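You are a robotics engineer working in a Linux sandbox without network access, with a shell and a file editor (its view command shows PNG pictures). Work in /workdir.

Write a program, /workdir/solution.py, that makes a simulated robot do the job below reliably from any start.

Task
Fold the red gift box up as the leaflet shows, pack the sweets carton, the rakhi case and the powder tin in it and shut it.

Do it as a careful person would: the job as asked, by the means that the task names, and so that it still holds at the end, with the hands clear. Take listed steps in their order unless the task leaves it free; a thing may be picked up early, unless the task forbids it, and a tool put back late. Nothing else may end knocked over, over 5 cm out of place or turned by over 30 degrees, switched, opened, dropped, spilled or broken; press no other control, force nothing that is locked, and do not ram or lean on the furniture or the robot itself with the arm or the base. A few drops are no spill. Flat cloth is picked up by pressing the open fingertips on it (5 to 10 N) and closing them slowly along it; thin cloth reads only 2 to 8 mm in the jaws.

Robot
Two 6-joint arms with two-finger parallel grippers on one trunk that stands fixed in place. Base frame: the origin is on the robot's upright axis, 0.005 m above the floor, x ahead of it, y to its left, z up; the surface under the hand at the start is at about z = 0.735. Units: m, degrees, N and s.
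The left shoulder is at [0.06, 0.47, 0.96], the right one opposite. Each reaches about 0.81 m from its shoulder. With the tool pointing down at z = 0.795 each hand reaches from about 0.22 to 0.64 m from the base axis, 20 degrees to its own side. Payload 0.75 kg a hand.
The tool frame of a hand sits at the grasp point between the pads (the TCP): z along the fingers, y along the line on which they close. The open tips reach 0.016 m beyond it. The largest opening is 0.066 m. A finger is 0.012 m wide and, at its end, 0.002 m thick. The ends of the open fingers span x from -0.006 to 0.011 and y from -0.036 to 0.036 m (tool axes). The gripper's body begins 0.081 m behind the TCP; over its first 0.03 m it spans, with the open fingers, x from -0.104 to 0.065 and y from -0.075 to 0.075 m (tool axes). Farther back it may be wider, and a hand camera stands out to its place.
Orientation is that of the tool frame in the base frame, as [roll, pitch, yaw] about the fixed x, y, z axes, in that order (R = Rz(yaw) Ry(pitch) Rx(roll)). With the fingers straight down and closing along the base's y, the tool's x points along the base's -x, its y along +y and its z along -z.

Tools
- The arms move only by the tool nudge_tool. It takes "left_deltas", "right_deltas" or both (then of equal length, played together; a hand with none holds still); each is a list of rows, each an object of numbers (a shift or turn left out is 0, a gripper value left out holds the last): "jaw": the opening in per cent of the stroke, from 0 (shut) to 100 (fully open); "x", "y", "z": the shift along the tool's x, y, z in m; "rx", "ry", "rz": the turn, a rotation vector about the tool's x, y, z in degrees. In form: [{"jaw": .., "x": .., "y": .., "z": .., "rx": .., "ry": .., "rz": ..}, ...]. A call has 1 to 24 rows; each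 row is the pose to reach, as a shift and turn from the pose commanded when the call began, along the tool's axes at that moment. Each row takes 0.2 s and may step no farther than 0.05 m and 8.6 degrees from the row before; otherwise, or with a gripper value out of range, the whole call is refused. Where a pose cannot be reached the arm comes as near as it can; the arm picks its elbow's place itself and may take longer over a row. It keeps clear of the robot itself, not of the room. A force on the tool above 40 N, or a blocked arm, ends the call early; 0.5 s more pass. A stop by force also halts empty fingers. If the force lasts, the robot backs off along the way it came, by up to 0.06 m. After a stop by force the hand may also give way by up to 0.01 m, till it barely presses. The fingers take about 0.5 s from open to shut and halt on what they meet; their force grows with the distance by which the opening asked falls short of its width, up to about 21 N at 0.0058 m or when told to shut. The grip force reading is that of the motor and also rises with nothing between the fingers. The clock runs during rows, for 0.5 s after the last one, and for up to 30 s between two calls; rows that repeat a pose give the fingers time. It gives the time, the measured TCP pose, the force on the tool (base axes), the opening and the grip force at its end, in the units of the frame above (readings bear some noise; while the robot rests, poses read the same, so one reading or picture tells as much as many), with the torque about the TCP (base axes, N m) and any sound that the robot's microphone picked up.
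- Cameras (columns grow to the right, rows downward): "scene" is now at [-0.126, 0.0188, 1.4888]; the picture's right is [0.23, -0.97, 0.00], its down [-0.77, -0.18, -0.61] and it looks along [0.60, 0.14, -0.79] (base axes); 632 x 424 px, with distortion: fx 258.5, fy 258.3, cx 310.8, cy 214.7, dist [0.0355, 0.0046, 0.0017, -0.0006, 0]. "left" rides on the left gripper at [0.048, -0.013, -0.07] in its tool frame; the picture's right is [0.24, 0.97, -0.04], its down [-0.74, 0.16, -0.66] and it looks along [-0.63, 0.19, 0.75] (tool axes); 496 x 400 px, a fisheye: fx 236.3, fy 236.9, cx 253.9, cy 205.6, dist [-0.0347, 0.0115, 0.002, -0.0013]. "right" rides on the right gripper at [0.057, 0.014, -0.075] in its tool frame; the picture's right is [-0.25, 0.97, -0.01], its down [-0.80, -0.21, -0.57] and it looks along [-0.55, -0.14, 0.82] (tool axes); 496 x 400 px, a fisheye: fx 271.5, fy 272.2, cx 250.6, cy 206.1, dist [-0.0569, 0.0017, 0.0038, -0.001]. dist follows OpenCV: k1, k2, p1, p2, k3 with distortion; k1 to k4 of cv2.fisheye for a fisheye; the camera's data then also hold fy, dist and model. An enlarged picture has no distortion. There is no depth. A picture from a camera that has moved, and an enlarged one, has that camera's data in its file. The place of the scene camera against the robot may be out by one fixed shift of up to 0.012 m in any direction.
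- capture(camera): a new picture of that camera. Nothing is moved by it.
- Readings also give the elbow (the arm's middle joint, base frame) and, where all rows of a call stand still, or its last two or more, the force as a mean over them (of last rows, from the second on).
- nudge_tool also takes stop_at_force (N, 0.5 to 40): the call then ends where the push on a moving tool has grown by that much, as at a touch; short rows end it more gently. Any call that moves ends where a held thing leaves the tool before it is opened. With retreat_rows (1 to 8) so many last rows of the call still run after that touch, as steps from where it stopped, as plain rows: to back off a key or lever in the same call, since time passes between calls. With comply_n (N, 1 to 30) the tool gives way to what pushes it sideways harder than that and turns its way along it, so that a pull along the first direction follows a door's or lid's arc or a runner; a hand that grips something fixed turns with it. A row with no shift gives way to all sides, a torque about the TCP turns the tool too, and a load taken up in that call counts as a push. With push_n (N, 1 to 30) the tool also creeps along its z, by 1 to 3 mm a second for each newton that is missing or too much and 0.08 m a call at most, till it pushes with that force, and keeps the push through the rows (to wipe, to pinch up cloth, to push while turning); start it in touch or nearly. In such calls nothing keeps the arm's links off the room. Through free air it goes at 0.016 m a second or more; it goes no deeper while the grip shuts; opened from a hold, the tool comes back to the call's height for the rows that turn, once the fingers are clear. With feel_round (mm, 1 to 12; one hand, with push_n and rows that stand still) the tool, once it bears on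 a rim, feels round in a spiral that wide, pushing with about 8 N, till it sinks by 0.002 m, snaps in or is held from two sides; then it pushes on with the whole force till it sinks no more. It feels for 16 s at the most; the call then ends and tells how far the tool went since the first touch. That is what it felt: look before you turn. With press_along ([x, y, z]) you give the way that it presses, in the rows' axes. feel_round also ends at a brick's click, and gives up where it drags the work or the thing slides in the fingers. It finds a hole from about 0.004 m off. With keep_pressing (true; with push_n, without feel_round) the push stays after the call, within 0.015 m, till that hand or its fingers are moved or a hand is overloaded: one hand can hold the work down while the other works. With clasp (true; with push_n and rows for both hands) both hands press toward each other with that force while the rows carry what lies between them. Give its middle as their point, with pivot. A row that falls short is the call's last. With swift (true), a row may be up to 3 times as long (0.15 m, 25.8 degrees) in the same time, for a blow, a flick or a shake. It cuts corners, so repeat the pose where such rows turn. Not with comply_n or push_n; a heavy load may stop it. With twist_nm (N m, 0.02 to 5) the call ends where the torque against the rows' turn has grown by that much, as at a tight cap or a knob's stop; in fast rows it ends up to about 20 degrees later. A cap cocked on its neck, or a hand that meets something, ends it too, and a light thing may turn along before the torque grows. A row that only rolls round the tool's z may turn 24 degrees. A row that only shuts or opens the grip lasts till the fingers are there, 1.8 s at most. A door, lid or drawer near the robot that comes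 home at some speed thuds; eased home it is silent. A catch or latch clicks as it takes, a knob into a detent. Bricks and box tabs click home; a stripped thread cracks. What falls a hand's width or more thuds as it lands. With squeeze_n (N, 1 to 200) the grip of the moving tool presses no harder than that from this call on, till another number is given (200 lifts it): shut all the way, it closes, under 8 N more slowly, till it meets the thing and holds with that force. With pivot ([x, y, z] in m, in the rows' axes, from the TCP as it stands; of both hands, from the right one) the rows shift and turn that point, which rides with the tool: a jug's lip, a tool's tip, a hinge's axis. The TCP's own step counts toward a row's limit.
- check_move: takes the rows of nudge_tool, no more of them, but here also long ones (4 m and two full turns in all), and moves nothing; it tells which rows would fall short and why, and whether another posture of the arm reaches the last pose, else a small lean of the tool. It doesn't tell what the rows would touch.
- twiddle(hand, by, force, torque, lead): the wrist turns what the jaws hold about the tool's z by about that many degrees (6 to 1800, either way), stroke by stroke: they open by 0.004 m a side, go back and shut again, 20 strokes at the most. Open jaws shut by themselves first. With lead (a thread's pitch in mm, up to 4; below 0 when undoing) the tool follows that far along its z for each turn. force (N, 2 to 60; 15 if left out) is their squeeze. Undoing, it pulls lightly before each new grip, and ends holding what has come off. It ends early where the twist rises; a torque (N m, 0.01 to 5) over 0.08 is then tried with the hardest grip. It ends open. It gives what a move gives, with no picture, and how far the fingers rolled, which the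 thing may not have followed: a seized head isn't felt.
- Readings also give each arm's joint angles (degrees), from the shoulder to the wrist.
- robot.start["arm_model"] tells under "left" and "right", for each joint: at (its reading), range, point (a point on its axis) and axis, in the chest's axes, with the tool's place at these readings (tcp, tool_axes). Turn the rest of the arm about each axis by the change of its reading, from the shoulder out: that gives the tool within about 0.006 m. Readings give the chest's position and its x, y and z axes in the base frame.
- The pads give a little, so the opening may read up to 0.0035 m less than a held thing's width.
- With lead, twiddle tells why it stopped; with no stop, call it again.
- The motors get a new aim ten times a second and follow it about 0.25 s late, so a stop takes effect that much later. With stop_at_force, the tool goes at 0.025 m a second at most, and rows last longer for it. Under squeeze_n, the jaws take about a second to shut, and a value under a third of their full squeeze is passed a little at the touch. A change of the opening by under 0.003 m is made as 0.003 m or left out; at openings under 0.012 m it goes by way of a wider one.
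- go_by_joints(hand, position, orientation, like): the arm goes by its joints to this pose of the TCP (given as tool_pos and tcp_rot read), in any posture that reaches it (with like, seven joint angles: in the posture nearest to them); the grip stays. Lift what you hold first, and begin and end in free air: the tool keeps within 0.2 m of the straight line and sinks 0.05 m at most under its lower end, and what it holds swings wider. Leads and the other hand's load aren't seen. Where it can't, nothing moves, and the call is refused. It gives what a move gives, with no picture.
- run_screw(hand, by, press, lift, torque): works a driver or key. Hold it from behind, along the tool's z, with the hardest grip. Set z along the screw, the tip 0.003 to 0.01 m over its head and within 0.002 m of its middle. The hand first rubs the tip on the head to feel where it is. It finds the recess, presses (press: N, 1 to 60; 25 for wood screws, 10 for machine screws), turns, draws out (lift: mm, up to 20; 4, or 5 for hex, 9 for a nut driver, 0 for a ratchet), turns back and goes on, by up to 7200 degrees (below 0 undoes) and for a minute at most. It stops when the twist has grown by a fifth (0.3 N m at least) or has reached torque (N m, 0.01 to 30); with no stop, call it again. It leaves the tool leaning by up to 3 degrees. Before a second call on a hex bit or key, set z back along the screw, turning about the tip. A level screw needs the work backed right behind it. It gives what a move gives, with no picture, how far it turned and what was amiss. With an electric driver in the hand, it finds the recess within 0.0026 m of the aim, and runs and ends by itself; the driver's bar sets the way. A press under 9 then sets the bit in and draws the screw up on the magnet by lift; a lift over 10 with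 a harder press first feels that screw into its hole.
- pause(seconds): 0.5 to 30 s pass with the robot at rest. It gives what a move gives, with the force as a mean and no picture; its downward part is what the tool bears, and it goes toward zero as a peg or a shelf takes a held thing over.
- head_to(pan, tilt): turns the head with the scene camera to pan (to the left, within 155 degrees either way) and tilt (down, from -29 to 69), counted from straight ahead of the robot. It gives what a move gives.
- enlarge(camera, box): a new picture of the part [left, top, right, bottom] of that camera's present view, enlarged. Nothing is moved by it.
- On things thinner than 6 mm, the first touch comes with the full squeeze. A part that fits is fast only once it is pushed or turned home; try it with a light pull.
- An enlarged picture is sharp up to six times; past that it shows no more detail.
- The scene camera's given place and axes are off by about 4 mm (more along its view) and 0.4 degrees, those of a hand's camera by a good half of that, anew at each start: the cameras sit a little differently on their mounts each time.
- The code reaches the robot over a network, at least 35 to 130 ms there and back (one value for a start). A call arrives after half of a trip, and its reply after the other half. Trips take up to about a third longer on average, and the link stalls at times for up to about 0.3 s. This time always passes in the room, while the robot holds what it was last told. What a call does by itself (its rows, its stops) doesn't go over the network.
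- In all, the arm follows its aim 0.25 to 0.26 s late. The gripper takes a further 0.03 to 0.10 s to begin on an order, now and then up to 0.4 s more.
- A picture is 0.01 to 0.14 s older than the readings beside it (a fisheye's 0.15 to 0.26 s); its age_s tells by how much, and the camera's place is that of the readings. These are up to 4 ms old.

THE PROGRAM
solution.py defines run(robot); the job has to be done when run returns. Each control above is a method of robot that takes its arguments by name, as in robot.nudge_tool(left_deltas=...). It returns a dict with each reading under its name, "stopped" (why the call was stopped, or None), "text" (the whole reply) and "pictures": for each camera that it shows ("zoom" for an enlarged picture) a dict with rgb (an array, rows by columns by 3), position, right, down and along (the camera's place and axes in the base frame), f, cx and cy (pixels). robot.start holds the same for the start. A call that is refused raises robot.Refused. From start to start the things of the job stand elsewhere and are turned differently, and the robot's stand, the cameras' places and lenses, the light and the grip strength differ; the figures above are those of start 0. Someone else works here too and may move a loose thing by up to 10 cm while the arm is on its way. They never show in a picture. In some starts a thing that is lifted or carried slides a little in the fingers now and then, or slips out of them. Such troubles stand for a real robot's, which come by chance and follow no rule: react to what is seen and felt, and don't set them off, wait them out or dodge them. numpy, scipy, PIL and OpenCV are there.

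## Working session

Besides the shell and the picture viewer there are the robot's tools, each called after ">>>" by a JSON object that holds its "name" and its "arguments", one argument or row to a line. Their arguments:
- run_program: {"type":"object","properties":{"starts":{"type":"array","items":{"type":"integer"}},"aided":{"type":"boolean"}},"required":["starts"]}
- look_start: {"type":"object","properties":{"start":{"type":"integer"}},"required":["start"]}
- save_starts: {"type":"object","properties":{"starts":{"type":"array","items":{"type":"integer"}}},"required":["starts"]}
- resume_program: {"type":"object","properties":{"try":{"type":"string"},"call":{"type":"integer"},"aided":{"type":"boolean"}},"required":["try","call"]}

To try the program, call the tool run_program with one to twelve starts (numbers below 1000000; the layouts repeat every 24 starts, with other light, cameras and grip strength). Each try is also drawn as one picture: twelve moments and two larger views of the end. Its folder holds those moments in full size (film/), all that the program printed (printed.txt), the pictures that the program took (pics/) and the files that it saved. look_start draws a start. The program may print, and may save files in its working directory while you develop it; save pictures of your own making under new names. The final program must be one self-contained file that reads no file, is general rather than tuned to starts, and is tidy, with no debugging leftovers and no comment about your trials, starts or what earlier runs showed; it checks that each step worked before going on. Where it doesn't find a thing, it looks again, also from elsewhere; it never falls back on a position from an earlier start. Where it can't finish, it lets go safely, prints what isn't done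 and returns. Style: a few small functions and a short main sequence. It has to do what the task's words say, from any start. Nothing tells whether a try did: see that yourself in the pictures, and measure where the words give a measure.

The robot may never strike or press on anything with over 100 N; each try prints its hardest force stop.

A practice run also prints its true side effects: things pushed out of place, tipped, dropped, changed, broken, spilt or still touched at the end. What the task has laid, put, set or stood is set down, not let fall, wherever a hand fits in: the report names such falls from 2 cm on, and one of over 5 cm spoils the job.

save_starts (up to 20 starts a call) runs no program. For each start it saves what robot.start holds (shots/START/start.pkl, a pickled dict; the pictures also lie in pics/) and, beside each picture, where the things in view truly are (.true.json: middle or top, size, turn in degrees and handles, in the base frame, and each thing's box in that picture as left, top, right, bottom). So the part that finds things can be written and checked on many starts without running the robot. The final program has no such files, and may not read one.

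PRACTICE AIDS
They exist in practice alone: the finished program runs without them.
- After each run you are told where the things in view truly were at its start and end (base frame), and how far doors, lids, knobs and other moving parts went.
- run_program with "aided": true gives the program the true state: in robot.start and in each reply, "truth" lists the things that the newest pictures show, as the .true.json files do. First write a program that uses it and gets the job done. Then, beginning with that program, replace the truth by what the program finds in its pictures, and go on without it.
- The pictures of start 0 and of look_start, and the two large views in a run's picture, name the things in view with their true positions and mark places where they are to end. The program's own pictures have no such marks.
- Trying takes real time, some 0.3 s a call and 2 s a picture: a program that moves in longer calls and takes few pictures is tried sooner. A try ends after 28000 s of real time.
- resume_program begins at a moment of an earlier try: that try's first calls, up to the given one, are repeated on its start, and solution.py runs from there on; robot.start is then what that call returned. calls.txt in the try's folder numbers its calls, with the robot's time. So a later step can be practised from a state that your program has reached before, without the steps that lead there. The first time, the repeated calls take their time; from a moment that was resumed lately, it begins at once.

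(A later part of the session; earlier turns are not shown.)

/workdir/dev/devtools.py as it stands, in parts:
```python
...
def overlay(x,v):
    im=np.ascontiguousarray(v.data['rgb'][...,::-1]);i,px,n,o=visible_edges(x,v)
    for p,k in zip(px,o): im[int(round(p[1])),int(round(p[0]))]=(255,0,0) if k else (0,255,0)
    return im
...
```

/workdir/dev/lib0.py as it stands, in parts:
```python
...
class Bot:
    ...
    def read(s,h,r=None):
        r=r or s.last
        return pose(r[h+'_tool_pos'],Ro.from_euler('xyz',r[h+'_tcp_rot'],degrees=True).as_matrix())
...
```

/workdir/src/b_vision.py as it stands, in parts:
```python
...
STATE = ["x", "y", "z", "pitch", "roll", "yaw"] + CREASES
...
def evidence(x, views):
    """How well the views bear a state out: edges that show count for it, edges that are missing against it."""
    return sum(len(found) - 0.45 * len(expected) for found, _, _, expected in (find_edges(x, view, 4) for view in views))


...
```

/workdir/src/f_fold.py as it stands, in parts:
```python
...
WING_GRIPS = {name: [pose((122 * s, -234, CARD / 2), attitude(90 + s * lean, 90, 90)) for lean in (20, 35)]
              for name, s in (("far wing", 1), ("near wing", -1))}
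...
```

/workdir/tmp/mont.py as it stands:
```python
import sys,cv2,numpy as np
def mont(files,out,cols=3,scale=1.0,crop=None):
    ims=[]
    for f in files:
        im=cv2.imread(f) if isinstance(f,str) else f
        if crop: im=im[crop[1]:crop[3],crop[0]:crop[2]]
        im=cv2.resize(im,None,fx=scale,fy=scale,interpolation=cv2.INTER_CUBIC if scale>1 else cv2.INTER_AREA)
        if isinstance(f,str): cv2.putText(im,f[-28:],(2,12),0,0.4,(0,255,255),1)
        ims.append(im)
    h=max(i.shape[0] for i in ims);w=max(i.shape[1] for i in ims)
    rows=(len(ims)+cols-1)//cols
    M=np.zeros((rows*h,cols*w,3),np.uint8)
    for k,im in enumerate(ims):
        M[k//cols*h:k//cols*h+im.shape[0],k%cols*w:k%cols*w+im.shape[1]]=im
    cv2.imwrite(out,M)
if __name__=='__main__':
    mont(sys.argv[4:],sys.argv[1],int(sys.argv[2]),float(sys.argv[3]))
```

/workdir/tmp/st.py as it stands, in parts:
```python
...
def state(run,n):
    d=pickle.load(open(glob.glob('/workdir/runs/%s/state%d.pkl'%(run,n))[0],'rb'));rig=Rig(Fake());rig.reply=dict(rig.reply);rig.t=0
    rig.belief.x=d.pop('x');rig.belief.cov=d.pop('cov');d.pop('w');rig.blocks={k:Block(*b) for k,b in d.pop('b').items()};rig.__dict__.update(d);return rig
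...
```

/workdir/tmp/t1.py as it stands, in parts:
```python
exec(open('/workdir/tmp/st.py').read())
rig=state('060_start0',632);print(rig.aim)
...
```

```bash
cd /workdir && cat src/e_work.py src/g_pack.py src/h_main.py
```

```text
# ---------------------------------------------------------------- working on the box, with poses in its frame

# What a hand has to do: any one of some ways, each a list of poses, taken either way round.
Need = namedtuple("Need", "hand opening ways")
SIDES = {"far side": pose((91, 0, CARD / 2), rot(-90 * Z)), "near side": pose((-91, 0, CARD / 2), rot(90 * Z))}
BEFORE = pose(-50 * Z)
DWELL = 7


def folded(angles):
    return panel_frames(np.eye(4), angles)


def astride(point, opening=0, tilt=0):
    """Jaws that close along y, tilted about x, with the fingertip of lesser y on a point (the other for a negative opening)."""
    return pose(point, rot(X * tilt)) @ pose(Y * opening / 2, DOWN)


def slewed(way, yaws):
    """Variants of a way, with the hand turned about the vertical through its fingertips."""
    return [[about(T[:3, 3], Z * yaw) @ T for T in way] for yaw in yaws]


def choose(rig, need, boxes, other=None):
    """The way that leaves the most room with the box at some poses: its cramp and its poses."""
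    ways = [[T @ flip for T in way] for way in need.ways for flip in FLIPS]
    cramps = [rig.cramp(need.hand, [box @ T for box in boxes for T in way], need.opening, other) for way in ways]
    return min(cramps), ways[np.argmin(cramps)]


def best_way(rig, need, beside=()):
    """The poses of the way that leaves the most room, also to the other hand at some poses."""
    box = rig.belief.box
    return choose(rig, need, [box], rig.other_arm(need.hand, [box @ T for T in beside]))[1]


def follow(rig, hand, *path, push=(0, 0, 0), **options):
    box = rig.belief.box
    rig.move(hand, *[box @ T for T in path], push=box[:3, :3] @ push, **options)


def approach(rig, hand, T, jaw, doubts=()):
    """Go to a pose in free air, and make sure from there that the box is still in its place."""
    rig.travel(hand, rig.belief.box @ T, jaw=jaw, rest=1)
    moved = rig.look(hand, doubts=doubts)
    require(moved < 40, "the box was moved")
    if moved > 8:
        follow(rig, hand, T)


def press(rig, need, force, beside=()):
    """Hold the box down; returns the hand's pose."""
    T = best_way(rig, need, beside)[0]
    approach(rig, need.hand, raised(T, 60), need.opening)
    follow(rig, need.hand, raised(T, 12))
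    rig.settle(need.hand, 1.2)
    follow(rig, need.hand, T, step=4, push=-force * Z)
    return T


def side_grip(rig, name, y=0):
    """The pose for pinching a side that stands."""
    return pose(Y * y) @ SIDES[name] @ pose(R=rot(X * (rig.belief.angles[name] - 90))) @ astride(25 * Z)


def slide(rig, goal, grips):
    """Pinch a side and slide the box to another pose."""
    rig.park("left")
    grip = choose(rig, grips, [rig.belief.box, goal])[1][0]
    approach(rig, "right", raised(grip, 55), 36)
    follow(rig, "right", grip, step=15)
    rig.grip("right", 0)
    start = rig.belief.box
    rig.belief.x[[0, 1, 5]] = *goal[:2, 3], bearing(goal[:3, 0])
    rig.move("right", *[blend(start, goal, t) @ raised(grip, 2) for t in np.linspace(0, 1, 5)], goal @ grip, step=10)
    rig.grip("right", 30)
    rig.withdraw("right", 70)
    rig.look("right", shift=10)


def make_room(rig, *needs):
    """If the hands would be cramped where the box is, and a side stands to take it by, slide it to a better place."""
    belief = rig.belief
    grips = Need("right", 36, [[side_grip(rig, name)] for name in SIDES if belief.angles[name] > 65])
    points = apply(inv(belief.box), edges_in_space(belief.x)[0][::3])
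    borne = np.r_[PANELS["floor"][1], [(0, -200, 0), (0, points[:, 1].max(), 0)]]

    def clearances(box):
        return np.array([block.distance(apply(box, points)).min() + 10 for block in [DECK, *rig.blocks.values()]]
                        + [rig.on_table(apply(box, borne)) + PLENTY])

    def moved(change):
        return belief.box @ pose([*change[:2], 0], rot(Z * change[2] / 3))

    def cost(change):
        lacking = np.maximum(PLENTY - clearances(belief.box), 0)
        passing = np.min([clearances(moved(t * change)) + (1 - t) * lacking for t in (1 / 3, 2 / 3, 1)], axis=0)
        return 3 * shortfall(passing) + 10 * norm(change) + sum(choose(rig, need, [moved(change)])[0] for need in [grips, *needs])

    for _ in range(3 if grips.ways else 0):
        start = min(np.array(list(product((0, -70, 50), (0, -60, 60), (0, -60, 60)))), key=cost)
        best = minimize(cost, start, method="Nelder-Mead", options={"initial_simplex": start + 25 * np.eye(4, 3), "maxfev": 70})
        if best.fun > 0.7 * cost(np.zeros(3)) - 1500:
            return
        slide(rig, moved(best.x), grips)


def ramp(start, end, n=12):
    """States of the creases on the way from one to another."""
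    return [start | {name: start[name] + t * (end[name] - start[name]) for name in end} for t in np.linspace(0, 1, n)]


def crease(rig, hand, name, grip, peak, rest):
    """Carry a pinched panel until its creases are overbent, let them take a set, bring it back to about that and let go."""
    angles = rig.belief.angles
    for key in rest:
        rig.belief.expect(key, rest[key], 8)
    follow(rig, hand, *[folded(state)[name] @ grip for state in ramp(angles, peak)], step=10)
    rig.wait(DWELL)
    follow(rig, hand, *[folded(state)[name] @ grip for state in ramp(angles | peak, rest, 6)], step=12)
    rig.grip(hand, 26)
    rig.withdraw(hand, 60)


def bending(name, grips, angles, peak):
    frames = [folded(state)[name] for state in ramp(angles, peak, 4)]
    return Need("right", 20, [[frames[0] @ grip @ BEFORE] + [T @ grip for T in frames] for grip in grips])


def bend(rig, name, grips, peak, rest):
    """Pinch a panel that stands free at one of some grips, given on the flat blank, and crease it."""
    def panel():
        return folded(rig.belief.angles)[name]

    grip = inv(panel()) @ best_way(rig, bending(name, grips, rig.belief.angles, peak))[1]
    approach(rig, "right", panel() @ grip @ BEFORE, 32)
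    follow(rig, "right", panel() @ grip @ pose(-35 * Z), panel() @ grip, step=15)
    rig.grip("right", 0, 10)
    crease(rig, "right", name, grip, peak, rest)
    rig.look("right", doubts=[name])


# ---------------------------------------------------------------- packing

SLOTS = {"sweets carton": (0, -34, CARD), "rakhi case": (-30, 29, CARD), "powder tin": (36, 28, CARD)}
FINGER_GAP = 4


def obstacles(rig, name):
    """The box's standing panels and the other gifts, as blocks."""
    panels = [Block(T @ pose((corners.min(0) + corners.max(0)) / 2), np.ptp(corners, axis=0))
              for T, (parent, corners) in zip(rig.belief.frames.values(), PANELS.values()) if parent]
    return panels + [rig.blocks[other] for other in GIFTS if other != name]


def turns(name):
    return [pose(R=rot(Z * angle)) for angle in range(0, 360, GIFTS[name].symmetry or 45)]


def holds(rig, name, frame):
    """For each hand and lean, the roomiest pose that holds a gift at a place: its cramp, and the pose."""
    blocks, opening, best = obstacles(rig, name), min(66, rig.blocks[name].size[1] + 2 * FINGER_GAP), {}
    for hand, lean in product(HANDS, (0, 12, -12, 25, -25, 40, -40)):
        options = []
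        for turn in turns(name):
            T = frame @ turn @ pose(Z * (4 + abs(lean) / 15), attitude(0, lean))
            centres, radii = arm_balls(hand, joints(hand, T), opening)
            room = min((block.distance(centres) - radii).min() for block in blocks)
            options.append((rig.cramp(hand, [T, raised(T, 65)]) + shortfall(3 * room + 8) + 20 * abs(lean), T))
        best[hand, lean] = min(options, key=lambda option: option[0])
    return best


def transfer(starts, ends):
    """The best hold to carry a gift with from one place to another: cramp, hand and the poses at both."""
    key = min(starts, key=lambda key: starts[key][0] + ends[key][0])
    return starts[key][0] + ends[key][0], key[0], starts[key][1], ends[key][1]


def free_places(rig, name):
    """Some places for a gift, wholly on the board or wholly on the table, that are in easy reach of both hands."""
    size, board, places = rig.blocks[name].size, rig.blocks["board"], []
    blocks = obstacles(rig, name) + [rig.blocks["leaflet"]]
    rim = outline(GIFTS["rakhi case"], size)[0][::4]
    for point, yaw in product(grid(range(260, 560, 20), np.arange(-220, 200, 20)).reshape(-1, 3), range(0, GIFTS[name].symmetry or 1, 45)):
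        frame = pose(ground(rig, point, name), rot(Z * yaw))
        points = apply(frame, rim)
        edge = board.distance(points, 2)
        if (edge.max() < 0 or edge.min() > 14) and rig.on_table(points[::4]) > 0:
            room = min(block.distance(points + 12 * Z).min() for block in blocks)
            stretch = max(norm((point - SHOULDER[hand])[:2]) - reach for hand, reach in (("right", 540), ("left", 620)))
            places += [(max(stretch, 0) - 3 * min(room, 35), frame)] * bool(room > 12)
    chosen = []
    for _, frame in sorted(places, key=lambda place: place[0]):
        if all(norm((frame - other)[:3, 3]) + norm(rotvec(inv(frame) @ other)) > 50 for other in chosen):
            chosen.append(frame)
    return chosen[:6]


def plan_transfer(rig, name, slot):
    """The next move of a gift: straight into its slot if that is easy, else to a place from which it is."""
    starts, ends = holds(rig, name, rig.blocks[name].frame), holds(rig, name, slot)
    plans = [transfer(starts, ends)]
    if plans[0][0] > min(cramp for cramp, _ in ends.values()) + 4000:
        for between in (holds(rig, name, frame) for frame in free_places(rig, name)):
            cramp, *move = transfer(starts, between)
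            plans.append((cramp + transfer(between, ends)[0] + 2500, *move))
    return min(plans, key=lambda plan: plan[0])[1:]


def carry(rig, name, hand, end):
    """Carry a gift to a pose of the hand, no higher than it has to be to pass over what lies on the way."""
    start, radius = rig.aimed(hand), norm(rig.blocks[name].size[:2]) / 2 + 25
    path, edges = rig.across(hand, start, end, 20), edges_in_space(rig.belief.x)[0]
    walls = edges[edges[:, 2] < rig.belief.x[2] + WALL + 5]
    for T in path:
        T[2, 3] = walls[norm(walls[:, :2] - T[:2, 3], axis=1) < radius, 2].max(initial=rig.belief.x[2] + 28) + 19
    rig.move(hand, *path, step=21)
    rig.settle(hand, 1.2)
    rig.move(hand, raised(end, 8), step=12)
    rig.move(hand, raised(end, -1), step=3)


def move_gift(rig, name, hand, start, end):
    """Pick a gift up, after a close look at it, and set it down elsewhere."""
    seen = rig.blocks[name]
    rig.park(HANDS[hand == "left"])
    rig.travel(hand, raised(start @ pose(-50 * Z), 25), jaw=66, rest=2)
    require(sight(rig, name, rig.view(hand), seen.frame[:3, 3], 16), f"the {name} was moved")
    frame = max((rig.blocks[name].frame @ turn for turn in turns(name)), key=lambda T: np.vdot(T[:3, :3], seen.frame[:3, :3]))
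    frame[2, 3] = seen.frame[2, 3]
    start, width = frame @ inv(seen.frame) @ start, seen.size[1]
    rig.move(hand, raised(start, 24), jaw=min(66, width + 3 * FINGER_GAP))
    rig.settle(hand)
    rig.view(hand)
    rig.move(hand, start, step=6)
    require(abs(rig.grip(hand, 0, 7) - width) < 7, f"the fingers missed the {name}")
    try:
        carry(rig, name, hand, end)
    except Failed:
        if abs(rig.grip(hand, 0, 7) - width) < 7:
            carry(rig, name, hand, start)
        raise
    rig.grip(hand, min(66, width + 2 * FINGER_GAP), 7)
    rig.move(hand, raised(end, 70), step=15, rest=1)
    rig.blocks[name] = Block(end @ inv(start) @ frame, seen.size)


def in_box(rig, name):
    return apply(inv(rig.belief.box), rig.blocks[name].frame[:3, 3])


def look_into_box(rig, name, point, reach):
    """Whether the right hand's camera shows a gift near a point of the box's floor, from one side or, past any glare, another."""
    rig.park("left")
    for azimuth in 90, 20:
        approach(rig, "right", best_way(rig, Need("right", 66, [[pose(100 * Z, attitude(azimuth, 0))]]))[0], 66)
        if sight(rig, name, rig.view("right"), apply(rig.belief.box, point), reach):
            return True
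    return False


PACKING = Need("right", 66, [[pose(slot, attitude(0, 0)) for slot in SLOTS.values()]])


def pack(rig, name):
    """Bring a gift into its slot, by way of a place between the hands if no one hold will do."""
    def in_slot():
        return norm(in_box(rig, name) - SLOTS[name]) < 12

    for _ in range(5):
        require(in_slot() and look_into_box(rig, name, SLOTS[name], 16) or find_gift(rig, name)
                or look_into_box(rig, name, Z * CARD, 70), f"the {name} isn't in sight")
        if in_slot():
            return
        rig.look()
        make_room(rig, PACKING)
        move_gift(rig, name, *plan_transfer(rig, name, rig.belief.box @ pose(SLOTS[name])))
    raise Failed(f"the {name} isn't in its place")


# ---------------------------------------------------------------- the job

STEPS = [("find the box and the gifts", survey, []),
         ("raise the sides", raise_sides, list(SIDES)),
         ("bring the box between the hands", bring_in_left, []),
         ("turn the front ears in", lambda rig: turn_ears(rig, "front", ON_INNER_WALL), ["far front ear", "near front ear"]),
         ("raise and lock the front wall", lock_front, ["front", "inner", "front", "inner"]),
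         ("turn the back ears in", lambda rig: turn_ears(rig, "back", ON_RIM), ["far back ear", "near back ear"]),
         ("raise the back wall and crease the lid", crease_lid, ["back", "lid", "flap", *WING_GRIPS]),
         *[(f"pack the {name}", partial(pack, name=name), []) for name in GIFTS],
         ("shut the lid", shut, ["back", "lid", "flap", *WING_GRIPS])]


def attempt(rig, step, creases):
    """Do a step; after a mishap let go, look at the creases that it works on, and try again. Returns the last complaint, if any."""
    complaint = None
    for _ in range(5):
        try:
            if complaint and rig.table is not None:
                rig.belief.expect("pitch", 0, 0.01)
                for name in creases:
                    rig.belief.expect(name, rig.belief.angles[name], 15)
                rig.look(doubts=creases, shift=10)
            return step(rig)
        except (Failed, rig.robot.Refused) as mishap:
            complaint = str(mishap)
            let_go(rig)
    return complaint


def run(robot):
    rig = Rig(robot)
    for k, (_, step, creases) in enumerate(STEPS):
        if complaint := attempt(rig, step, creases):
            print(f"Stopped because {complaint}. Not done:", "; ".join(what for what, _, _ in STEPS[k:]))
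            return
    let_go(rig)
    print("The box is folded, packed and shut.")
```

```bash
cd /workdir && cat src/f_fold.py; cat dev/e1.py; cat rs lg mk; cat dev/devtools.py
```

```text
# ---------------------------------------------------------------- folding

WALL = 52
STEEP = 42


def rocking(name, inset, tilt, opening=66, height=0):
    """Jaws astride a side, with the inner fingertip on the floor, some way in from the crease."""
    return SIDES[name] @ astride((0, -inset, CARD / 2 + height), opening, tilt)


def rock_side(rig, name, angle):
    """Pin the floor with one fingertip and rock the hand about it, so that the other finger takes a side up by its edge.

    A low side is squeezed so that its edge doesn't slip; a steep one is pushed on past upright."""
    extent = WALL * np.cos(np.radians(angle))
    inset = max(3, 7 - angle / 4) if angle < STEEP else min(35, 59 - extent)
    at, wide, down = partial(rocking, name, inset), inset + extent + 7, -22 * Z
    rig.belief.expect(name, 0.6 * angle + 20 if angle < STEEP else 86, 10)
    follow(rig, "right", at(-1.9, wide, 30), at(-1.9, wide, 12), jaw=wide)
    follow(rig, "right", at(-1.9, wide, 5), step=5)
    rig.settle("right")
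    follow(rig, "right", at(-1.9, wide), step=3, push=down)
    if angle < STEEP:
        path = [at(tilt, wide - 7 - tilt / 8) for tilt in np.r_[[-1.9] * 6, 0:14:7j, 17:min(43, 36 + angle):7j]]
        follow(rig, "right", *path, step=4, push=down, jaw=wide - 18, squeeze=7)
    else:
        follow(rig, "right", at(24, inset + 19), at(40, 0.55 * inset), step=3, push=down, jaw=[inset + 19, 0.55 * inset], squeeze=9)
    rig.wait(4 if angle < STEEP else DWELL)
    rig.grip("right", rig.opening("right") + 4, 9)
    follow(rig, "right", at(35, wide), step=4, push=down, jaw=[wide], squeeze=9)
    follow(rig, "right", at(35, wide, 25))


def raise_sides(rig):
    needs = {name: Need("right", 66, [[rocking(name, 7, 0), rocking(name, 7, 40), rocking(name, 25, 40, 16)]]) for name in SIDES}
    for name in sorted(SIDES, key=lambda name: choose(rig, needs[name], [rig.belief.box])[0]):
        for _ in range(10):
            if rig.belief.angles[name] < 20:
                make_room(rig, needs[name])
            approach(rig, "right", raised(best_way(rig, needs[name])[0], 45 + rig.belief.angles[name] / 2), 66, [name])
            if rig.belief.angles[name] > 82:
                break
            try:
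                rock_side(rig, name, max(0, rig.belief.angles[name]))
            except Failed:
                let_go(rig)
        require(rig.belief.angles[name] > 76, f"the {name} doesn't stay up")


def ear_grips(name):
    side, end = np.sign(PANELS[name][1][2, :2])
    return [pose((122 * side, 118 * end, CARD / 2), np.c_[side * Y, -Z, -side * X] @ rot(Y * lean * side * end)) for lean in (20, 0)]


def ear_needs(rig, end):
    return {name: bending(name, ear_grips(name), rig.belief.angles, {name: 145}) for name in (f"far {end} ear", f"near {end} ear")}


def turn_ears(rig, end, hold):
    """Turn the two ears at one end in, to a little under a right angle, while the left hand holds the box."""
    needs = ear_needs(rig, end)
    make_room(rig, hold._replace(ways=hold.ways[:3]), *needs.values())
    rig.park("right")
    press(rig, hold, 14, [raised(T, height) for need in needs.values() for T in best_way(rig, need) for height in (0, 55)])
    for name in needs:
        side = PANELS[name][0]
        for peak in 143, 152, 160:
            if rig.belief.angles[name] < 74:
                bend(rig, name, ear_grips(name), {name: peak, side: 90}, {name: 85, side: rig.belief.angles[side]})
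        require(74 <= rig.belief.angles[name], f"the {name} doesn't stay in")
    rig.park("left")


def front_point(front, slope, radius, below=0, x=-50):
    """A point of the inner wall, which has some slope, when the front wall is raised by an angle."""
    return np.array([x, 74.5, CARD / 2]) + rot(X * front) @ Y * 57 + rot(X * slope) @ [0, radius, -below]


def holding_inner_wall(front, slope):
    return astride(front_point(front, slope, 29), 0, slope - 90)


def rolled(angle):
    return about(91 * X, Y * angle)


ROLL = 28
ON_INNER_WALL = Need("left", 0, [[pose((x, 168, CARD), attitude(azimuth, lean, roll))]
                                 for x, lean, azimuth, roll in product((0, -65, 65), (30, 18), (-75, -100, -50), (0, 90, 45))])
TAKING_INNER_WALL = Need("left", 56, [[rolled(ROLL) @ astride((-50, 160, 3), 0, -58), holding_inner_wall(0, 72),
                                       holding_inner_wall(70, 60)]])
ON_FLOOR = Need("right", 66, [[astride((x, -105, CARD), 66)] for x in (-35, -15)])


def lifting(rig):
    return Need("right", 36, [[rolled(angle) @ side_grip(rig, "near side", -20) for angle in (0, ROLL)]])


def bring_in_left(rig):
    """Bring the box to where both hands can work on its front, and calibrate the left arm there."""
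    make_room(rig, TAKING_INNER_WALL, ON_FLOOR, lifting(rig), *ear_needs(rig, "front").values())
    rig.park("right")
    calibrate(rig, "left")


def take_inner_wall(rig):
    """The right hand lifts the box by its near side, so that the left one can pinch the inner wall and set the box down by it."""
    belief, grip = rig.belief, best_way(rig, lifting(rig))[0]
    approach(rig, "right", raised(grip, 55), 36)
    follow(rig, "right", grip, step=15)
    rig.grip("right", 0)
    follow(rig, "right", *[rolled(angle) @ grip for angle in np.linspace(0, ROLL, 5)], step=10)
    try:
        beneath = best_way(rig, TAKING_INNER_WALL)[0]
        rig.travel("left", belief.box @ pose(60 * Y) @ beneath, jaw=56)
        follow(rig, "left", beneath, step=15)
        follow(rig, "left", rolled(ROLL) @ astride((-50, 157, 12), 0, -58), step=5, jaw=[22])
        require(rig.grip("left", 0, 14) > 0.4, "the left hand missed the inner wall")
    except Failed:
        follow(rig, "left", pose((0, 60, 30)) @ inv(belief.box) @ rig.aimed("left"), jaw=50)
        follow(rig, "right", rolled(ROLL / 2) @ grip, grip, step=10)
        raise
    rig.grip("right", 30)
    rig.withdraw("right", 50)
    follow(rig, "left", rolled(ROLL / 2) @ holding_inner_wall(0, 45), holding_inner_wall(0, 50), step=8)
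    for name, angle in ("front", 2), ("rim", 2), ("inner", 45):
        belief.expect(name, angle, 2)
    rig.look(shift=10)


def raise_front(rig):
    """Carry the front wall up by the inner wall, so that it stays part way up."""
    if rig.belief.angles["front"] < 24:
        make_room(rig, TAKING_INNER_WALL, ON_FLOOR, lifting(rig))
        take_inner_wall(rig)
        press(rig, ON_FLOOR, 20)
        grip = astride(((inv(rig.belief.box) @ rig.aimed("left"))[0, 3], 160.4, CARD / 2), 0, -90)
        follow(rig, "left", folded({"inner": 73})["inner"] @ grip, step=5, rest=12)
        rig.belief.expect("inner", 70, 5)
        crease(rig, "left", "inner", grip, {"front": 72, "rim": 0, "inner": -10}, {"front": 40, "rim": 0, "inner": 15})
        rig.look("left", doubts=["front"])
    require(rig.belief.angles["front"] >= 24, "the front wall doesn't stay up")


def curling(front, slope, radius):
    """Pose and opening with the upper fingertip behind the inner wall and the lower one outside the front wall."""
    point = front_point(front, slope, radius, 1, -62)
    opening = max(10, (77.5 - point[1]) / np.cos(np.radians(40)))
    return astride(point, opening, -40), opening


def on_rim(x, lean, pitch=0):
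    """Shut fingers that lie aslant on the front wall's rim, with the box pitched up on its front edge."""
    return astride([x, 60.25, -4.5] + rot(-X * pitch) @ Z * 53.5, 0, -lean)


CURL, CURL_OPENINGS = zip(*[curling(*stage) for stage in (
    (21, 21, 56), (28, 28, 40), (50, 70, 39), (66, 98, 39), (78, 128, 37), (83, 155, 34), (85, 178, 31), (86, 195, 29))])
ROLLING = Need("left", 44, slewed(CURL, (12, 24)))
CLAMPING = Need("right", 34, [[astride((62, 45, z), 34) for z in (95, 25, 14)]])
ON_CREST = Need("left", 0, slewed([raised(on_rim(-62, 48), 2)], (12, 24)))
ON_RIM = Need("left", 0, slewed([on_rim(-20, 52)], (0, 12, -12)) + slewed([on_rim(-45, 52)], (0, 12, 24)))


def latch(rig):
    """With the rolled wall pinched and pressed down, ease the pinch until the tabs spring into their slots."""
    crest = press(rig, ON_CREST, 10)
    for opening, force in (7.5, 26), (8.1, 28), (6.9, 30), (8.7, 30), (7.5, 34), (8.1, 34):
        follow(rig, "left", crest, step=4, push=-force * Z, rest=3)
        if "click" not in rig.heard:
            rig.grip("right", opening)
        if rig.heard.count("click") > 1:
            return
        follow(rig, "left", crest, step=4, push=-6 * Z, rest=2)
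        rig.grip("right", 0)
    require("click" in rig.heard, "the inner wall's tabs don't click home")


def lock_front(rig):
    """Push the front wall up, roll the inner wall over the ears and click its tabs home."""
    belief = rig.belief
    raise_front(rig)
    make_room(rig, ROLLING, ON_FLOOR, CLAMPING, ON_CREST)
    if not norm(rig.push["right"]):
        press(rig, ON_FLOOR, 20)
    curl = best_way(rig, ROLLING, best_way(rig, CLAMPING, CURL[-1:]))
    clamp = best_way(rig, CLAMPING, curl[-1:])
    approach(rig, "left", raised(curl[0], 10), 30)
    follow(rig, "left", *curl, jaw=CURL_OPENINGS, step=7)
    rig.travel("right", belief.box @ clamp[0], jaw=34)
    rig.settle("right", 1.2)
    rig.heard = ""
    follow(rig, "right", clamp[1], step=6)
    follow(rig, "left", pose((0, 5, 10)) @ curl[-1], pose((0, 50, 50)) @ curl[-1])
    rig.grip("right", 13)
    follow(rig, "right", clamp[2], step=4)
    rig.grip("right", 0)
    belief.x[:3] = apply(belief.box, -10 * Y)
    for name, angle in TRAY.items():
        belief.expect(name, angle, 1)
    latch(rig)
    rig.park("left")
    rig.grip("right", 26)
    rig.withdraw("right", 90)
    rig.look("right", doubts=["front"])
    require(belief.angles["front"] > 84, "the front wall sprang open")


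TRAY = {name: 89.7 for name in ("front", "rim", "inner", *SIDES, "far front ear", "near front ear")}
FLAP_GRIP = pose((0, -293, CARD / 2), attitude(90, 90, -90))
PITCH = 18
LID_PEAK = {"back": 90, "lid": 30, "flap": 0}
TAKING_FLAP = Need("right", 50, [[pose((0, -290, 85), attitude(90, 55, -90)), folded({"back": 50, "lid": 17})["flap"] @ FLAP_GRIP,
                                  folded(LID_PEAK)["flap"] @ FLAP_GRIP]])
WING_GRIPS = {name: [pose((122 * s, -234, CARD / 2), attitude(90 + s * lean, 90, 90)) for lean in (20, 35)]
              for name, s in (("far wing", 1), ("near wing", -1))}
WINGS = [bending(name, grips, {"back": 37, "lid": 16, name: 0}, {name: 146}) for name, grips in WING_GRIPS.items()]


def raise_back(rig):
    """The left hand tips the tray on its front edge, so that the right one can pinch the flap and raise the back wall by it."""
    def pitch(*angles):
        for angle in angles:
            shift = (on_rim(0, 0, angle) - on_rim(0, 0))[:3, 3]
            follow(rig, "left", pose(shift) @ rim, step=3, push=rot(-X * (max(angle, 3) - 3)) @ Z * -15)

    belief = rig.belief
    if belief.angles["back"] < 24:
        make_room(rig, ON_RIM, TAKING_FLAP, *WINGS)
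        rig.travel("right", belief.box @ pose((0, -80, 45)) @ best_way(rig, TAKING_FLAP)[0], jaw=50)
        rim = press(rig, ON_RIM, 15)
        pitch(PITCH / 3, PITCH * 2 / 3, PITCH)
        for name, angle in ("pitch", PITCH - 2), ("back", -3), ("lid", -1), ("flap", -1), ("far wing", 0), ("near wing", 0):
            belief.expect(name, angle + belief.angles.get(name, 0), 3)
        rig.look("right")
        R = attitude(90, 55, -90)
        end = apply(inv(belief.box) @ belief.frames["flap"], (0, -313.3, CARD / 2))
        belief.expect("pitch", 0, 0.01)
        require(end[2] > 45, "the tray didn't tip")
        follow(rig, "right", pose(end - 25 * R[:, 2], R), pose(end + 20 * R[:, 2], R), step=15)
        rig.grip("right", 0, 12)
        for name, angle in ("back", 25), ("lid", 8), ("flap", 5):
            belief.expect(name, angle, 3)
        follow(rig, "right", folded(belief.angles)["flap"] @ FLAP_GRIP, step=12)
        pitch(PITCH / 2, 0)
        crease(rig, "right", "flap", FLAP_GRIP, LID_PEAK, {"back": 42, "lid": 17, "flap": 0})
        rig.look("right", doubts=["back"])
    require(belief.angles["back"] >= 24, "the back wall doesn't stay up")


def crease_lid(rig):
    """Fold the lid's wings and its flap in."""
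    belief = rig.belief
    raise_back(rig)
    for name, enough in [("far wing", 78), ("near wing", 78), ("flap", 52)]:
        for more in 0, 8, 16:
            if belief.angles[name] < enough:
                if not norm(rig.push["left"]):
                    make_room(rig, ON_RIM, *WINGS)
                    press(rig, ON_RIM, 15)
                lid = {key: belief.angles[key] for key in ("back", "lid")}
                if name == "flap":
                    bend(rig, name, [pose((20, -298, CARD / 2), attitude(90, 90, 90))],
                         {key: angle - 4 for key, angle in lid.items()} | {name: 108 + more}, lid | {name: 63})
                else:
                    bend(rig, name, WING_GRIPS[name], {name: 147 + more}, lid | {name: 87})
        require(belief.angles[name] >= enough, f"the {name} doesn't stay in")
    rig.park("left")


def tucking(back, lid, flap, x=50):
    """Open jaws that span the lid's corner, one fingertip on the flap and the other finger on the lid."""
    point = apply(folded({"back": back, "lid": lid, "flap": flap})["flap"], (x, -296, 0))
    return astride(point, -58, min(50, 180 - back - lid - np.degrees(np.arcsin(27 * np.sin(np.radians(flap)) / 58))))


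def on_lid(lid, tilt):
    return astride(apply(folded({"back": 90, "lid": lid})["lid"], (50, -212, 0)), 58, tilt)


TIP_ON_RIM = Need("left", 0, [[pose((-76, 71, 53.5), attitude(azimuth, 36, 90))] for azimuth in (-60, -45)])
SHUTTING = Need("right", 58, [[tucking(37, 16, 60), tucking(72, 32, 65), tucking(89, 60, 100), tucking(89, 78, 106), on_lid(90, 0)]])


def shut(rig):
    """Carry the lid over by its corner, so that the wings slip in; bend the flap in behind the front wall; push the lid down."""
    belief = rig.belief
    crease_lid(rig)
    make_room(rig, TIP_ON_RIM, SHUTTING)
    way = best_way(rig, SHUTTING, TIP_ON_RIM.ways[0])
    approach(rig, "right", way[0] @ pose(-70 * Z), 58)
    rim = press(rig, TIP_ON_RIM, 12, way)
    back, lid, flap = (belief.angles[name] for name in ("back", "lid", "flap"))
    stages = [(54, 24, flap + 5), (72, 32, flap + 5), (82, 37, flap + 5), (89, 42, 75), (90, 48, 88),
              (90, 54, 100), (89, 60, 110), (88, 65, 114), (88, 71, 114), (88, 75, 112), (89, 78, 106)]
    follow(rig, "right", tucking(back, lid, flap) @ pose(-40 * Z))
    follow(rig, "right", tucking(back, lid, flap), *[tucking(*stage) for stage in stages], on_lid(78, 15), step=8)
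    follow(rig, "left", raised(rim, 7), pose((-30, 60, 47)) @ rim)
    follow(rig, "right", on_lid(90, 0), step=5, rest=3)
    for name in "back", "lid", "flap", *WING_GRIPS, "far back ear", "near back ear":
        belief.expect(name, 90, 3)
    rig.withdraw("right", 90)
    rig.park("left")
    rig.look("right", doubts=["lid", "flap", *WING_GRIPS])
    angles = belief.angles
    require(angles["back"] + angles["lid"] > 176, "the lid doesn't stay down")
    require(all(angles[name] > 75 for name in ["flap", *WING_GRIPS]), "the flap or a wing is outside")

RESUME,LASTSTEP,TRIES=('059_start0',609,10),99,1
_let,_grip,_slide,_wait=let_go,Rig.grip,slide,Rig.wait
def let_go(rig):
    import sys
    e=sys.exc_info()
    if e[1]:
        log('MISHAP',e[1],[f.name for f in traceback.extract_tb(e[2])][1:]);MIS.extend([1]*('rock_side' not in str(traceback.extract_tb(e[2]))));save(rig,'mishap')
        if len(MIS)>=TRIES: tr(rig,'end','scene','');raise StopIteration
    _let(rig)
MIS=[]
def grip2(rig,h,w,*a):
    r=_grip(rig,h,w,*a);c=traceback.extract_stack()[-2].name
    if w==0 or c in('latch','lock_front'): log(' grip',c,h[0],w,fing(rig,h))
    if c in('latch','lock_front'): tr(rig,'',h,'front','rim','inner')
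    return r
def slide(rig,g,*a): log(' slide',g[:2,3],'%.0f'%bearing(g[:3,0]));_slide(rig,g,*a)
def wait2(rig,t): _wait(rig,t);log(' wait',fing(rig));tr(rig,'peak','scene',*[n for n,c in zip(CREASES,np.diag(rig.belief.cov)[FOLDS]) if c>30])
Rig.grip,Rig.wait=grip2,wait2
TRACE={'shut':('back','lid','flap','far wing','near wing')}
_send=Rig.send
def send2(rig,h,*a,**k):
    _send(rig,h,*a,**k);st=[f for f in traceback.extract_stack() if f.name not in('send2','move','follow','travel','withdraw')][-1]
    if st.name in TRACE: log(' .',h[0],fing(rig,h));tr(rig,'','scene',*TRACE[st.name]);save(rig)
Rig.send=send2
def run(robot):
    rig=load(robot,'/workdir/runs/%s/state%d.pkl'%RESUME[:2]) if RESUME else Rig(Spy(robot))
    with suppress(StopIteration):
        for k,(w,step,creases) in list(enumerate(STEPS))[RESUME[2] if RESUME else 0:LASTSTEP+1]:
            if c:=attempt(rig,step,creases): print('stopped',w,c);return
            save(rig,'next step %d'%(k+1))
        let_go(rig);tr(rig,'end','scene','')
#!/bin/bash
# rs run state step [laststep] [tries]  |  rs - [laststep] [tries]
if [ "$1" = "-" ]; then l="RESUME,LASTSTEP,TRIES=None,${2:-99},${3:-1}"; else l="RESUME,LASTSTEP,TRIES=('$1',$2,$3),${4:-99},${5:-1}"; fi
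sed -i "1s/.*/$l/" dev/e1.py; ./mk dev/e1.py
#!/bin/bash
d=$(ls -d runs/${1}*|tail -1); cat $d/log.txt | sed "s/'//g;s/front ear/fe/g;s/back ear/be/g;s/side/s/g;s/near /n/g;s/far /f/g;s/: / /g;s/  */ /g"
#!/bin/bash
cat src/*.py dev/devtools.py "$@" > solution.py; python3 -c "import ast;ast.parse(open('/workdir/solution.py').read());exec(open('/workdir/solution.py').read())"
import pickle,time,traceback
np.set_printoptions(precision=1,suppress=True,linewidth=200)
TN={'front wall':'front','wall top':'rim','inner wall':'inner','back wall':'back','lid':'lid','lid flap':'flap'}
for a,b in(('left','far'),('right','near')):
    for c,d in(('side','side'),('front ear','front ear'),('back ear','back ear'),('lid wing','wing')): TN[a+' '+c]=b+' '+d
def log(*a):
    with open('log.txt','a') as f: print(*a,file=f)
def truth_of(r):
    A={TN[t['name'][13:]]:t['now'] for t in r.get('truth',[]) if t['name'][13:] in TN}
    b=[t for t in r.get('truth',[]) if t['name']=='red gift box']
    return A,(b and (*[round(1000*c) for c in b[0]['centre']],round(wrap(b[0]['yaw']+180)),b[0]['tilt']))
def overlay(x,v):
    im=np.ascontiguousarray(v.data['rgb'][...,::-1]);i,px,n,o=visible_edges(x,v)
    for p,k in zip(px,o): im[int(round(p[1])),int(round(p[0]))]=(255,0,0) if k else (0,255,0)
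    return im
class Spy:
    def __init__(s,r): s.r=r;s.start=r.start;s.Refused=r.Refused;s.last=r.start;s.n=0
    def __getattr__(s,k):
        def f(**a):
            s.n+=1;s.last=r=getattr(s.r,k)(**a)
            for l in r['text'].split('\n'):
                if any(w in l for w in('sound','heard','click','thud','short','stopp','microph')): log('  !!',s.n,l[:160])
            return r
        return f
def slim(v): return {k:w for k,w in v.__dict__.items() if k!='rgb'}
def fat(d): return View(d['camera'],d['data'],d['q'],d['openings'])
def save(rig,tag=''):
    d={k:v for k,v in rig.__dict__.items() if k not in('robot','belief','wide','blocks','reply')}
    pickle.dump(d|{'x':rig.belief.x,'cov':rig.belief.cov,'w':rig.wide and slim(rig.wide),'b':{k:(b.frame,b.size) for k,b in rig.blocks.items()}},open('state%d.pkl'%rig.robot.n,'wb'))
    if tag: log('== saved',rig.robot.n,tag,'t=%.0f'%rig.reply['time_s'])
def load(robot,path):
    rig=Rig(Spy(robot));d=pickle.load(open(path,'rb'));rig.belief.x=d.pop('x');rig.belief.cov=d.pop('cov');rig.wide=fat(d.pop('w'));rig.blocks={k:Block(*b) for k,b in d.pop('b',{}).items()};rig.__dict__.update(d)
    rig.robot.n=int(path.split('state')[-1][:-4]);return rig
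def fing(rig,h='right'):
    T=inv(rig.belief.box)@rig.tip(h);j=rig.opening(h);p=apply(T,[(0,j/2,0),(0,-j/2,0)])
    return '%s %s w%.1f F%.1f %s'%(p[0],p[1],j,rig.reply[h+'_grasp_force'],np.round(rig.reply[h+'_force']).astype(int))
def tr(rig,tag,cam,*names):
    rig.overview() if cam=='scene' else rig.view(cam)
    A,b=truth_of(rig.robot.last);log('  ',rig.robot.n,tag,{k:round(A[k]) for k in CREASES if k in A and (k in names or names==('',))},b)
_look,_view,_update=Rig.look,Rig.view,Belief.update
TRUTHS,SHARES,LAST=[],[],{}
def view2(rig,*a):
    v=_view(rig,*a);v.truth=rig.robot.last.get('truth',[]);v.x=rig.belief.x.copy();v.cov=rig.belief.cov.astype('f4');TRUTHS.append(truth_of(rig.robot.last))
    d=slim(v);d['data']=dict(d['data'],rgb=cv2.imencode('.png',d['data']['rgb'])[1]);pickle.dump(d,open('v%03d.pkl'%rig.robot.n,'wb'));return v
def update2(b,*a):
    s=_update(b,*a);SHARES.append(round(float(s),2));return s
def look2(rig,*cams,**k):
    TRUTHS.clear();SHARES.clear();bel=rig.belief
    try: return _look(rig,*cams,**k)
    finally:
        A={};b=None
        for a,bb in TRUTHS: A.update(a);b=bb or b
        show=[n for n,v in bel.angles.items() if abs(v-LAST.get(n,0))>3 or abs(A.get(n,v)-v)>4];LAST.update({n:bel.angles[n] for n in show})
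        save(rig);log('   look',rig.robot.n,*SHARES,bel.x[[0,1,5]],b or '',' '.join('%s %.0f/%s'%(n,bel.angles[n],A.get(n,'?')) for n in show))
Rig.look,Rig.view,Belief.update=look2,view2,update2
```

```bash
cd /workdir && ./lg 061 | tail -30; ls runs/061*/ | head -80; cat tmp/data.py tmp/st.py; cat dev/fake.py
```

```text
 look 613 0.67 [ 430.6 -184.2 -7.7] (434, -182, 736, -7, 0) front 90/? rim 90/95.0 inner 89/? back 34/36.3 lid 15/11.2 flap 63/60.8 fs 92/89.7 ffe 90/? fbe 85/86.4 fwing 85/84.8 ns 89/89.7 nfe 90/? nbe 85/86.4 nwing 88/86.0
 look 617 0.72 [ 429.9 -184.1 -7.6] (434, -182, 736, -7, 0) rim 90/95.0 inner 90/84.2
 . r [ 50. -233.7 190. ] [ 49.7 -270.8 145.3] w58.1 F0.0 [ 1 -1 4]
 623 {back 36, lid 11, flap 61, fwing 85} (434, -182, 736, -7, 0)
 . r [ 51.2 44.1 150.3] [ 51. -9.7 128.2] w58.1 F0.3 [-9 -5 -1]
 626 {lid 41, flap 72, fwing 86, nwing 86} (434, -182, 736, -7, 0)
 . r [ 51.1 55.7 115.5] [ 50.9 -1.6 106.2] w58.1 F0.0 [-9 -6 1]
 628 {lid 61, flap 81, fwing 88, nwing 88} (434, -182, 736, -7, 0)
 . r [49.9 57.4 93.8] [49.7 -1. 91.3] w58.4 F1.2 [-9 -5 2]
 630 {lid 69, flap 96, fwing 88, nwing 88} (434, -182, 736, -7, 0)
 . r [49.7 60.3 79.5] [49.5 2.1 83.2] w58.4 F0.7 [-9 -7 0]
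 632 {lid 74, flap 99, fwing 88, nwing 88} (434, -182, 736, -7, 0)
 . r [49.3 65.8 59.8] [49.2 9.2 73. ] w58.1 F0.6 [-12 -9 2]
 634 {lid 81, flap 94, fwing 88, nwing 88} (434, -182, 736, -7, 0)
 . r [51. 64.5 87. ] [51. 8.3 72.3] w58.1 F0.1 [12 8 -4]
 636 {lid 81, flap 94, fwing 88, nwing 88} (434, -182, 736, -7, 0)
 . l [-104.6 127.5 103.2] [-104.6 127.5 103.2] w0.0 F16.5 [ 5 -12 -4]
 638 {back 87, lid 81, flap 94, fwing 88, nwing 88} (434, -182, 736, -7, 0)
 . r [51.2 69. 54.8] [50.8 10.9 54.6] w58.1 F0.0 [-10 -8 2]
 640 {back 88, lid 92, flap 88, fwing 88, nwing 88} (434, -182, 736, -7, 0)
 . r [ 50.4 69.2 146.2] [ 50.3 11.1 146.3] w58.1 F0.1 [ 1 2 -6]
 642 {lid 92, flap 88, fwing 88, nwing 88} (434, -182, 736, -7, 0)
 look 646 0.68 [ 430.6 -183.6 -7.6] (434, -182, 736, -7, 0) rim 90/95.0 inner 89/84.2 back 87/87.7 lid 92/91.9 flap 123/87.8 fbe 90/89.5 fwing 60/88.0 nbe 90/? nwing 78/88.0
MISHAP the flap or a wing is outs [shut, require]
== saved 646 mishap t=1097
 647 end {front 90, rim 95, inner 84, back 88, lid 92, flap 88, fs 90, fbe 90, fwing 88, nfe 90, nwing 88} (434, -182, 736, -7, 0)
calls.txt
film
film.png
log.txt
pics
printed.txt
solution.py
state613.pkl
state617.pkl
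state623.pkl
state626.pkl
state628.pkl
state630.pkl
state632.pkl
state634.pkl
state636.pkl
state638.pkl
state640.pkl
state642.pkl
state646.pkl
v612.pkl
v613.pkl
v616.pkl
v617.pkl
v623.pkl
v626.pkl
v628.pkl
v630.pkl
v632.pkl
v634.pkl
v636.pkl
v638.pkl
v640.pkl
v642.pkl
v645.pkl
v646.pkl
v647.pkl
import glob,os
os.chdir('/workdir/tmp')
exec(''.join(open(f).read() for f in sorted(glob.glob('/workdir/src/*.py'))))
import pickle,time,sys
from mont import mont
np.set_printoptions(precision=1,suppress=True,linewidth=200)
log=print
def lv(run,n):
    d=pickle.load(open(glob.glob('/workdir/runs/%s/v%03d.pkl'%(run,n))[0],'rb'));d['data']['rgb']=cv2.imdecode(d['data']['rgb'],1)
    v=View(d['camera'],d['data'],d['q'],d['openings']);v.truth={t['name']:t for t in d['truth']};v.x=d['x'];v.cov=d['cov'].astype(float);v.n=n;return v
def allv(run): return [lv(run,int(os.path.basename(f)[1:-4])) for f in sorted(glob.glob('/workdir/runs/%s/v*.pkl'%run))]
RUNS={s:'%s_start%d'%('050' if s in(0,9) else '051',s) for s in range(12)}
def bgr(v): return np.ascontiguousarray(v.data['rgb'][...,::-1])
def overlay(x,v):
    im=bgr(v);i,px,n,o=visible_edges(x,v)
    for p,k in zip(px,o): cv2.circle(im,(int(round(p[0])),int(round(p[1]))),1,(255,0,0) if k else (0,255,0),-1)
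    return im
import json
def TRUE(s):
    T={}
    for f in glob.glob('/workdir/shots/%d/pics/*.true.json'%s): T.update({t['name']:t for t in json.load(open(f))['things']})
    return T
__name__='x';exec(open('/workdir/dev/fake.py').read())
def state(run,n):
    d=pickle.load(open(glob.glob('/workdir/runs/%s/state%d.pkl'%(run,n))[0],'rb'));rig=Rig(Fake());rig.reply=dict(rig.reply);rig.t=0
    rig.belief.x=d.pop('x');rig.belief.cov=d.pop('cov');d.pop('w');rig.blocks={k:Block(*b) for k,b in d.pop('b').items()};rig.__dict__.update(d);return rig
def show(rig,tag,need,box=None,other=None):
    box=rig.belief.box if box is None else box
    for i,way in enumerate(need.ways):
        for f,F in enumerate(FLIPS):
            m=np.min([rig.margins(need.hand,box@T@F,need.opening,other) for T in way],0);print(tag,i,f,*['%s %.0f'%(w,v) for w,v in zip(WHY+list(rig.blocks)+['arm'],m) if v<25],'|',joints(need.hand,box@way[-1]@F).round())
"""Dry run: a perfect robot without physics or pictures, to check reach and margins. usage: fake.py layouts..."""
import sys,traceback
sys.path.insert(0,'/workdir/tmp');exec(open('/workdir/tmp/data.py').read())
WHY=['q2lo','q1','q2hi','q4','q35','reach','table','deck']
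def layout(s):
    f='/workdir/tmp/layout%d.pkl'%s
    if not os.path.exists(f):
        V=allv(RUNS[s]);x=V[-1].x;v=V[0];B={'leaflet':find_leaflet(x,v)}
        for n,k in GIFTS.items(): B[n]=refine(x,v,k,spot(x,v,k,np.array([500,0,x[2]+9]),450))[0]
        B['board']=spot(x,v,BOARD,B['rakhi case'].frame[:3,3]-9*Z,90)
        pickle.dump((x,{k:(b.frame,b.size) for k,b in B.items()}),open(f,'wb'))
    x,B=pickle.load(open(f,'rb'));return x,{k:Block(*b) for k,b in B.items()}
class Fake:
    class Refused(Exception): pass
    start=pickle.load(open('/workdir/shots/0/start.pkl','rb'))
def send(rig,hand,rows,**o):
    T=chain(hand,rig.aim[hand])[0]@pose(-TCP_TO_TIP);r=rig.reply
    r[hand+'_tool_pos']=T[:3,3]/1000;r[hand+'_tcp_rot']=Rotation.from_matrix(T[:3,:3]).as_euler('xyz',degrees=True)
    other=rig.other_arm(hand);m=[];names=[f.name for f in traceback.extract_stack()[2:-1] if f.name not in('follow','move','<lambda>')]
    for C,j in rows:
        if j is not None: r[hand+'_grip_width']=max(j,1.4,rig.blocks[rig.gift].size[1] if 'move_gift' in names else 0)/1000
        q=joints(hand,C);q=q+sag_and_friction(hand,q,rig.push[hand])[0];T=true_tip(rig.belief.x,hand,q)
        m.append(min(zip(rig.margins(hand,T,rig.opening(hand),other),WHY+list(rig.blocks)+['arm'])))
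        if 'travel' in names or 'move_gift' in names:
            c,rad=arm_balls(hand,joints(hand,T),rig.opening(hand));m.append((min((b.distance(c)-rad).min() for b in obstacles(rig,'')[:14])+4,'BOX'))
    if min(m)[0]<LIM:
        k=(hand[0],min(m)[1],'/'.join(names[-3:]));TIGHT[k]=min(TIGHT.get(k,99),round(min(m)[0]))
    rig.command[hand]=rows[-1][0];rig.t+=len(rows)*.2+.6;rig.heard='click click'
Rig.send=send;Rig.look=lambda *a,**k:1;Rig.wait=lambda r,s:setattr(r,'t',r.t+s);Rig.view=lambda *a,**k:None
Rig.home=lambda r,h:(r.restart(h,PARK[h]),r.aim.update({h:joints(h,PARK[h])}),r.send(h,[(PARK[h],None)]))
def calibrate(rig,hand):
    for p in LOOKOUTS[hand]: rig.travel(hand,lookout(rig,hand,*p),jaw=66,rest=2)
    rig.park(hand)
def sight(rig,name,view,point,reach): rig.gift=name;return norm(rig.blocks[name].frame[:3,3]-point)<reach
find_gift=lambda *a:0
_s,_mg=slide,move_gift
def slide(rig,goal,g): _s(rig,goal,g);OUT.append('%s>%s'%(traceback.extract_stack()[-3].name,rig.belief.x[[0,1,5]].round().astype(int)))
def move_gift(rig,n,h,a,b): _mg(rig,n,h,a,b);OUT.append('%s:%s%.0f%s'%(n[-4:],h[0],np.degrees(np.arccos(-a[2,2]*.99999)),'' if in_slot(rig,n) else b[:2,3].round().astype(int)))
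LIM=4
def dry(tag,x,B):
    global TIGHT,OUT
    TIGHT={};OUT=[];rig=Rig(Fake());rig.reply=dict(rig.reply);rig.t=0;rig.belief.x=x;rig.blocks=B;t=time.time()
    rig.table=cv2.convexHull(np.float32(np.r_[edges_in_space(x)[0],B['board'].footprint(),B['leaflet'].footprint()][:,:2]))
    OUT.append(str(x[[0,1,5]].round().astype(int)))
    for h in HANDS: rig.home(h)
    calibrate(rig,'right')
    try:
        for w,step,_ in STEPS[1:]: step(rig)
    except Failed as e: OUT.append('FAILED %s'%e)
    print(tag,*OUT,'t=%.0f cpu=%.0f'%(rig.t,time.time()-t));print('    ','; '.join('%s %s %s %d'%(*k,v) for k,v in TIGHT.items()),flush=True)
if __name__=='__main__':
    for s in sys.argv[1:]: dry(s,*layout(int(s)))
```

```bash
cd /workdir && cat > tmp/fin.py <<'E'
exec(open('/workdir/tmp/st.py').read())
rig=state('061*',646);V=[lv('061*',645),lv('061*',646)]
x=rig.belief.x.copy()
for n in ['flap',*WING_GRIPS]: x[STATE.index(n)]=100
for n in ['flap',*WING_GRIPS]:
    i=STATE.index(n);print(n,[(a,round(evidence(np.r_[x[:i],a,x[i+1:]],V)-evidence(x,V))) for a in range(0,121,10)])
im=np.hstack([cv2.resize(overlay(x,v),None,fx=500/v.rgb.shape[0],fy=500/v.rgb.shape[0]) for v in V]);cv2.imwrite('/workdir/tmp/o.png',im)
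E
python3 tmp/fin.py
```

```text
flap [(0, -202), (10, -204), (20, -199), (30, -198), (40, -144), (50, -140), (60, -131), (70, -60), (80, 13), (90, 2), (100, 0), (110, -1), (120, -2)]
far wing [(0, -164), (10, -165), (20, -161), (30, -155), (40, -64), (50, -38), (60, 13), (70, 1), (80, 0), (90, 0), (100, 0), (110, -1), (120, -3)]
near wing [(0, -52), (10, -60), (20, -63), (30, -61), (40, -28), (50, -25), (60, -34), (70, -21), (80, 9), (90, -1), (100, 0), (110, -1), (120, -4)]
```

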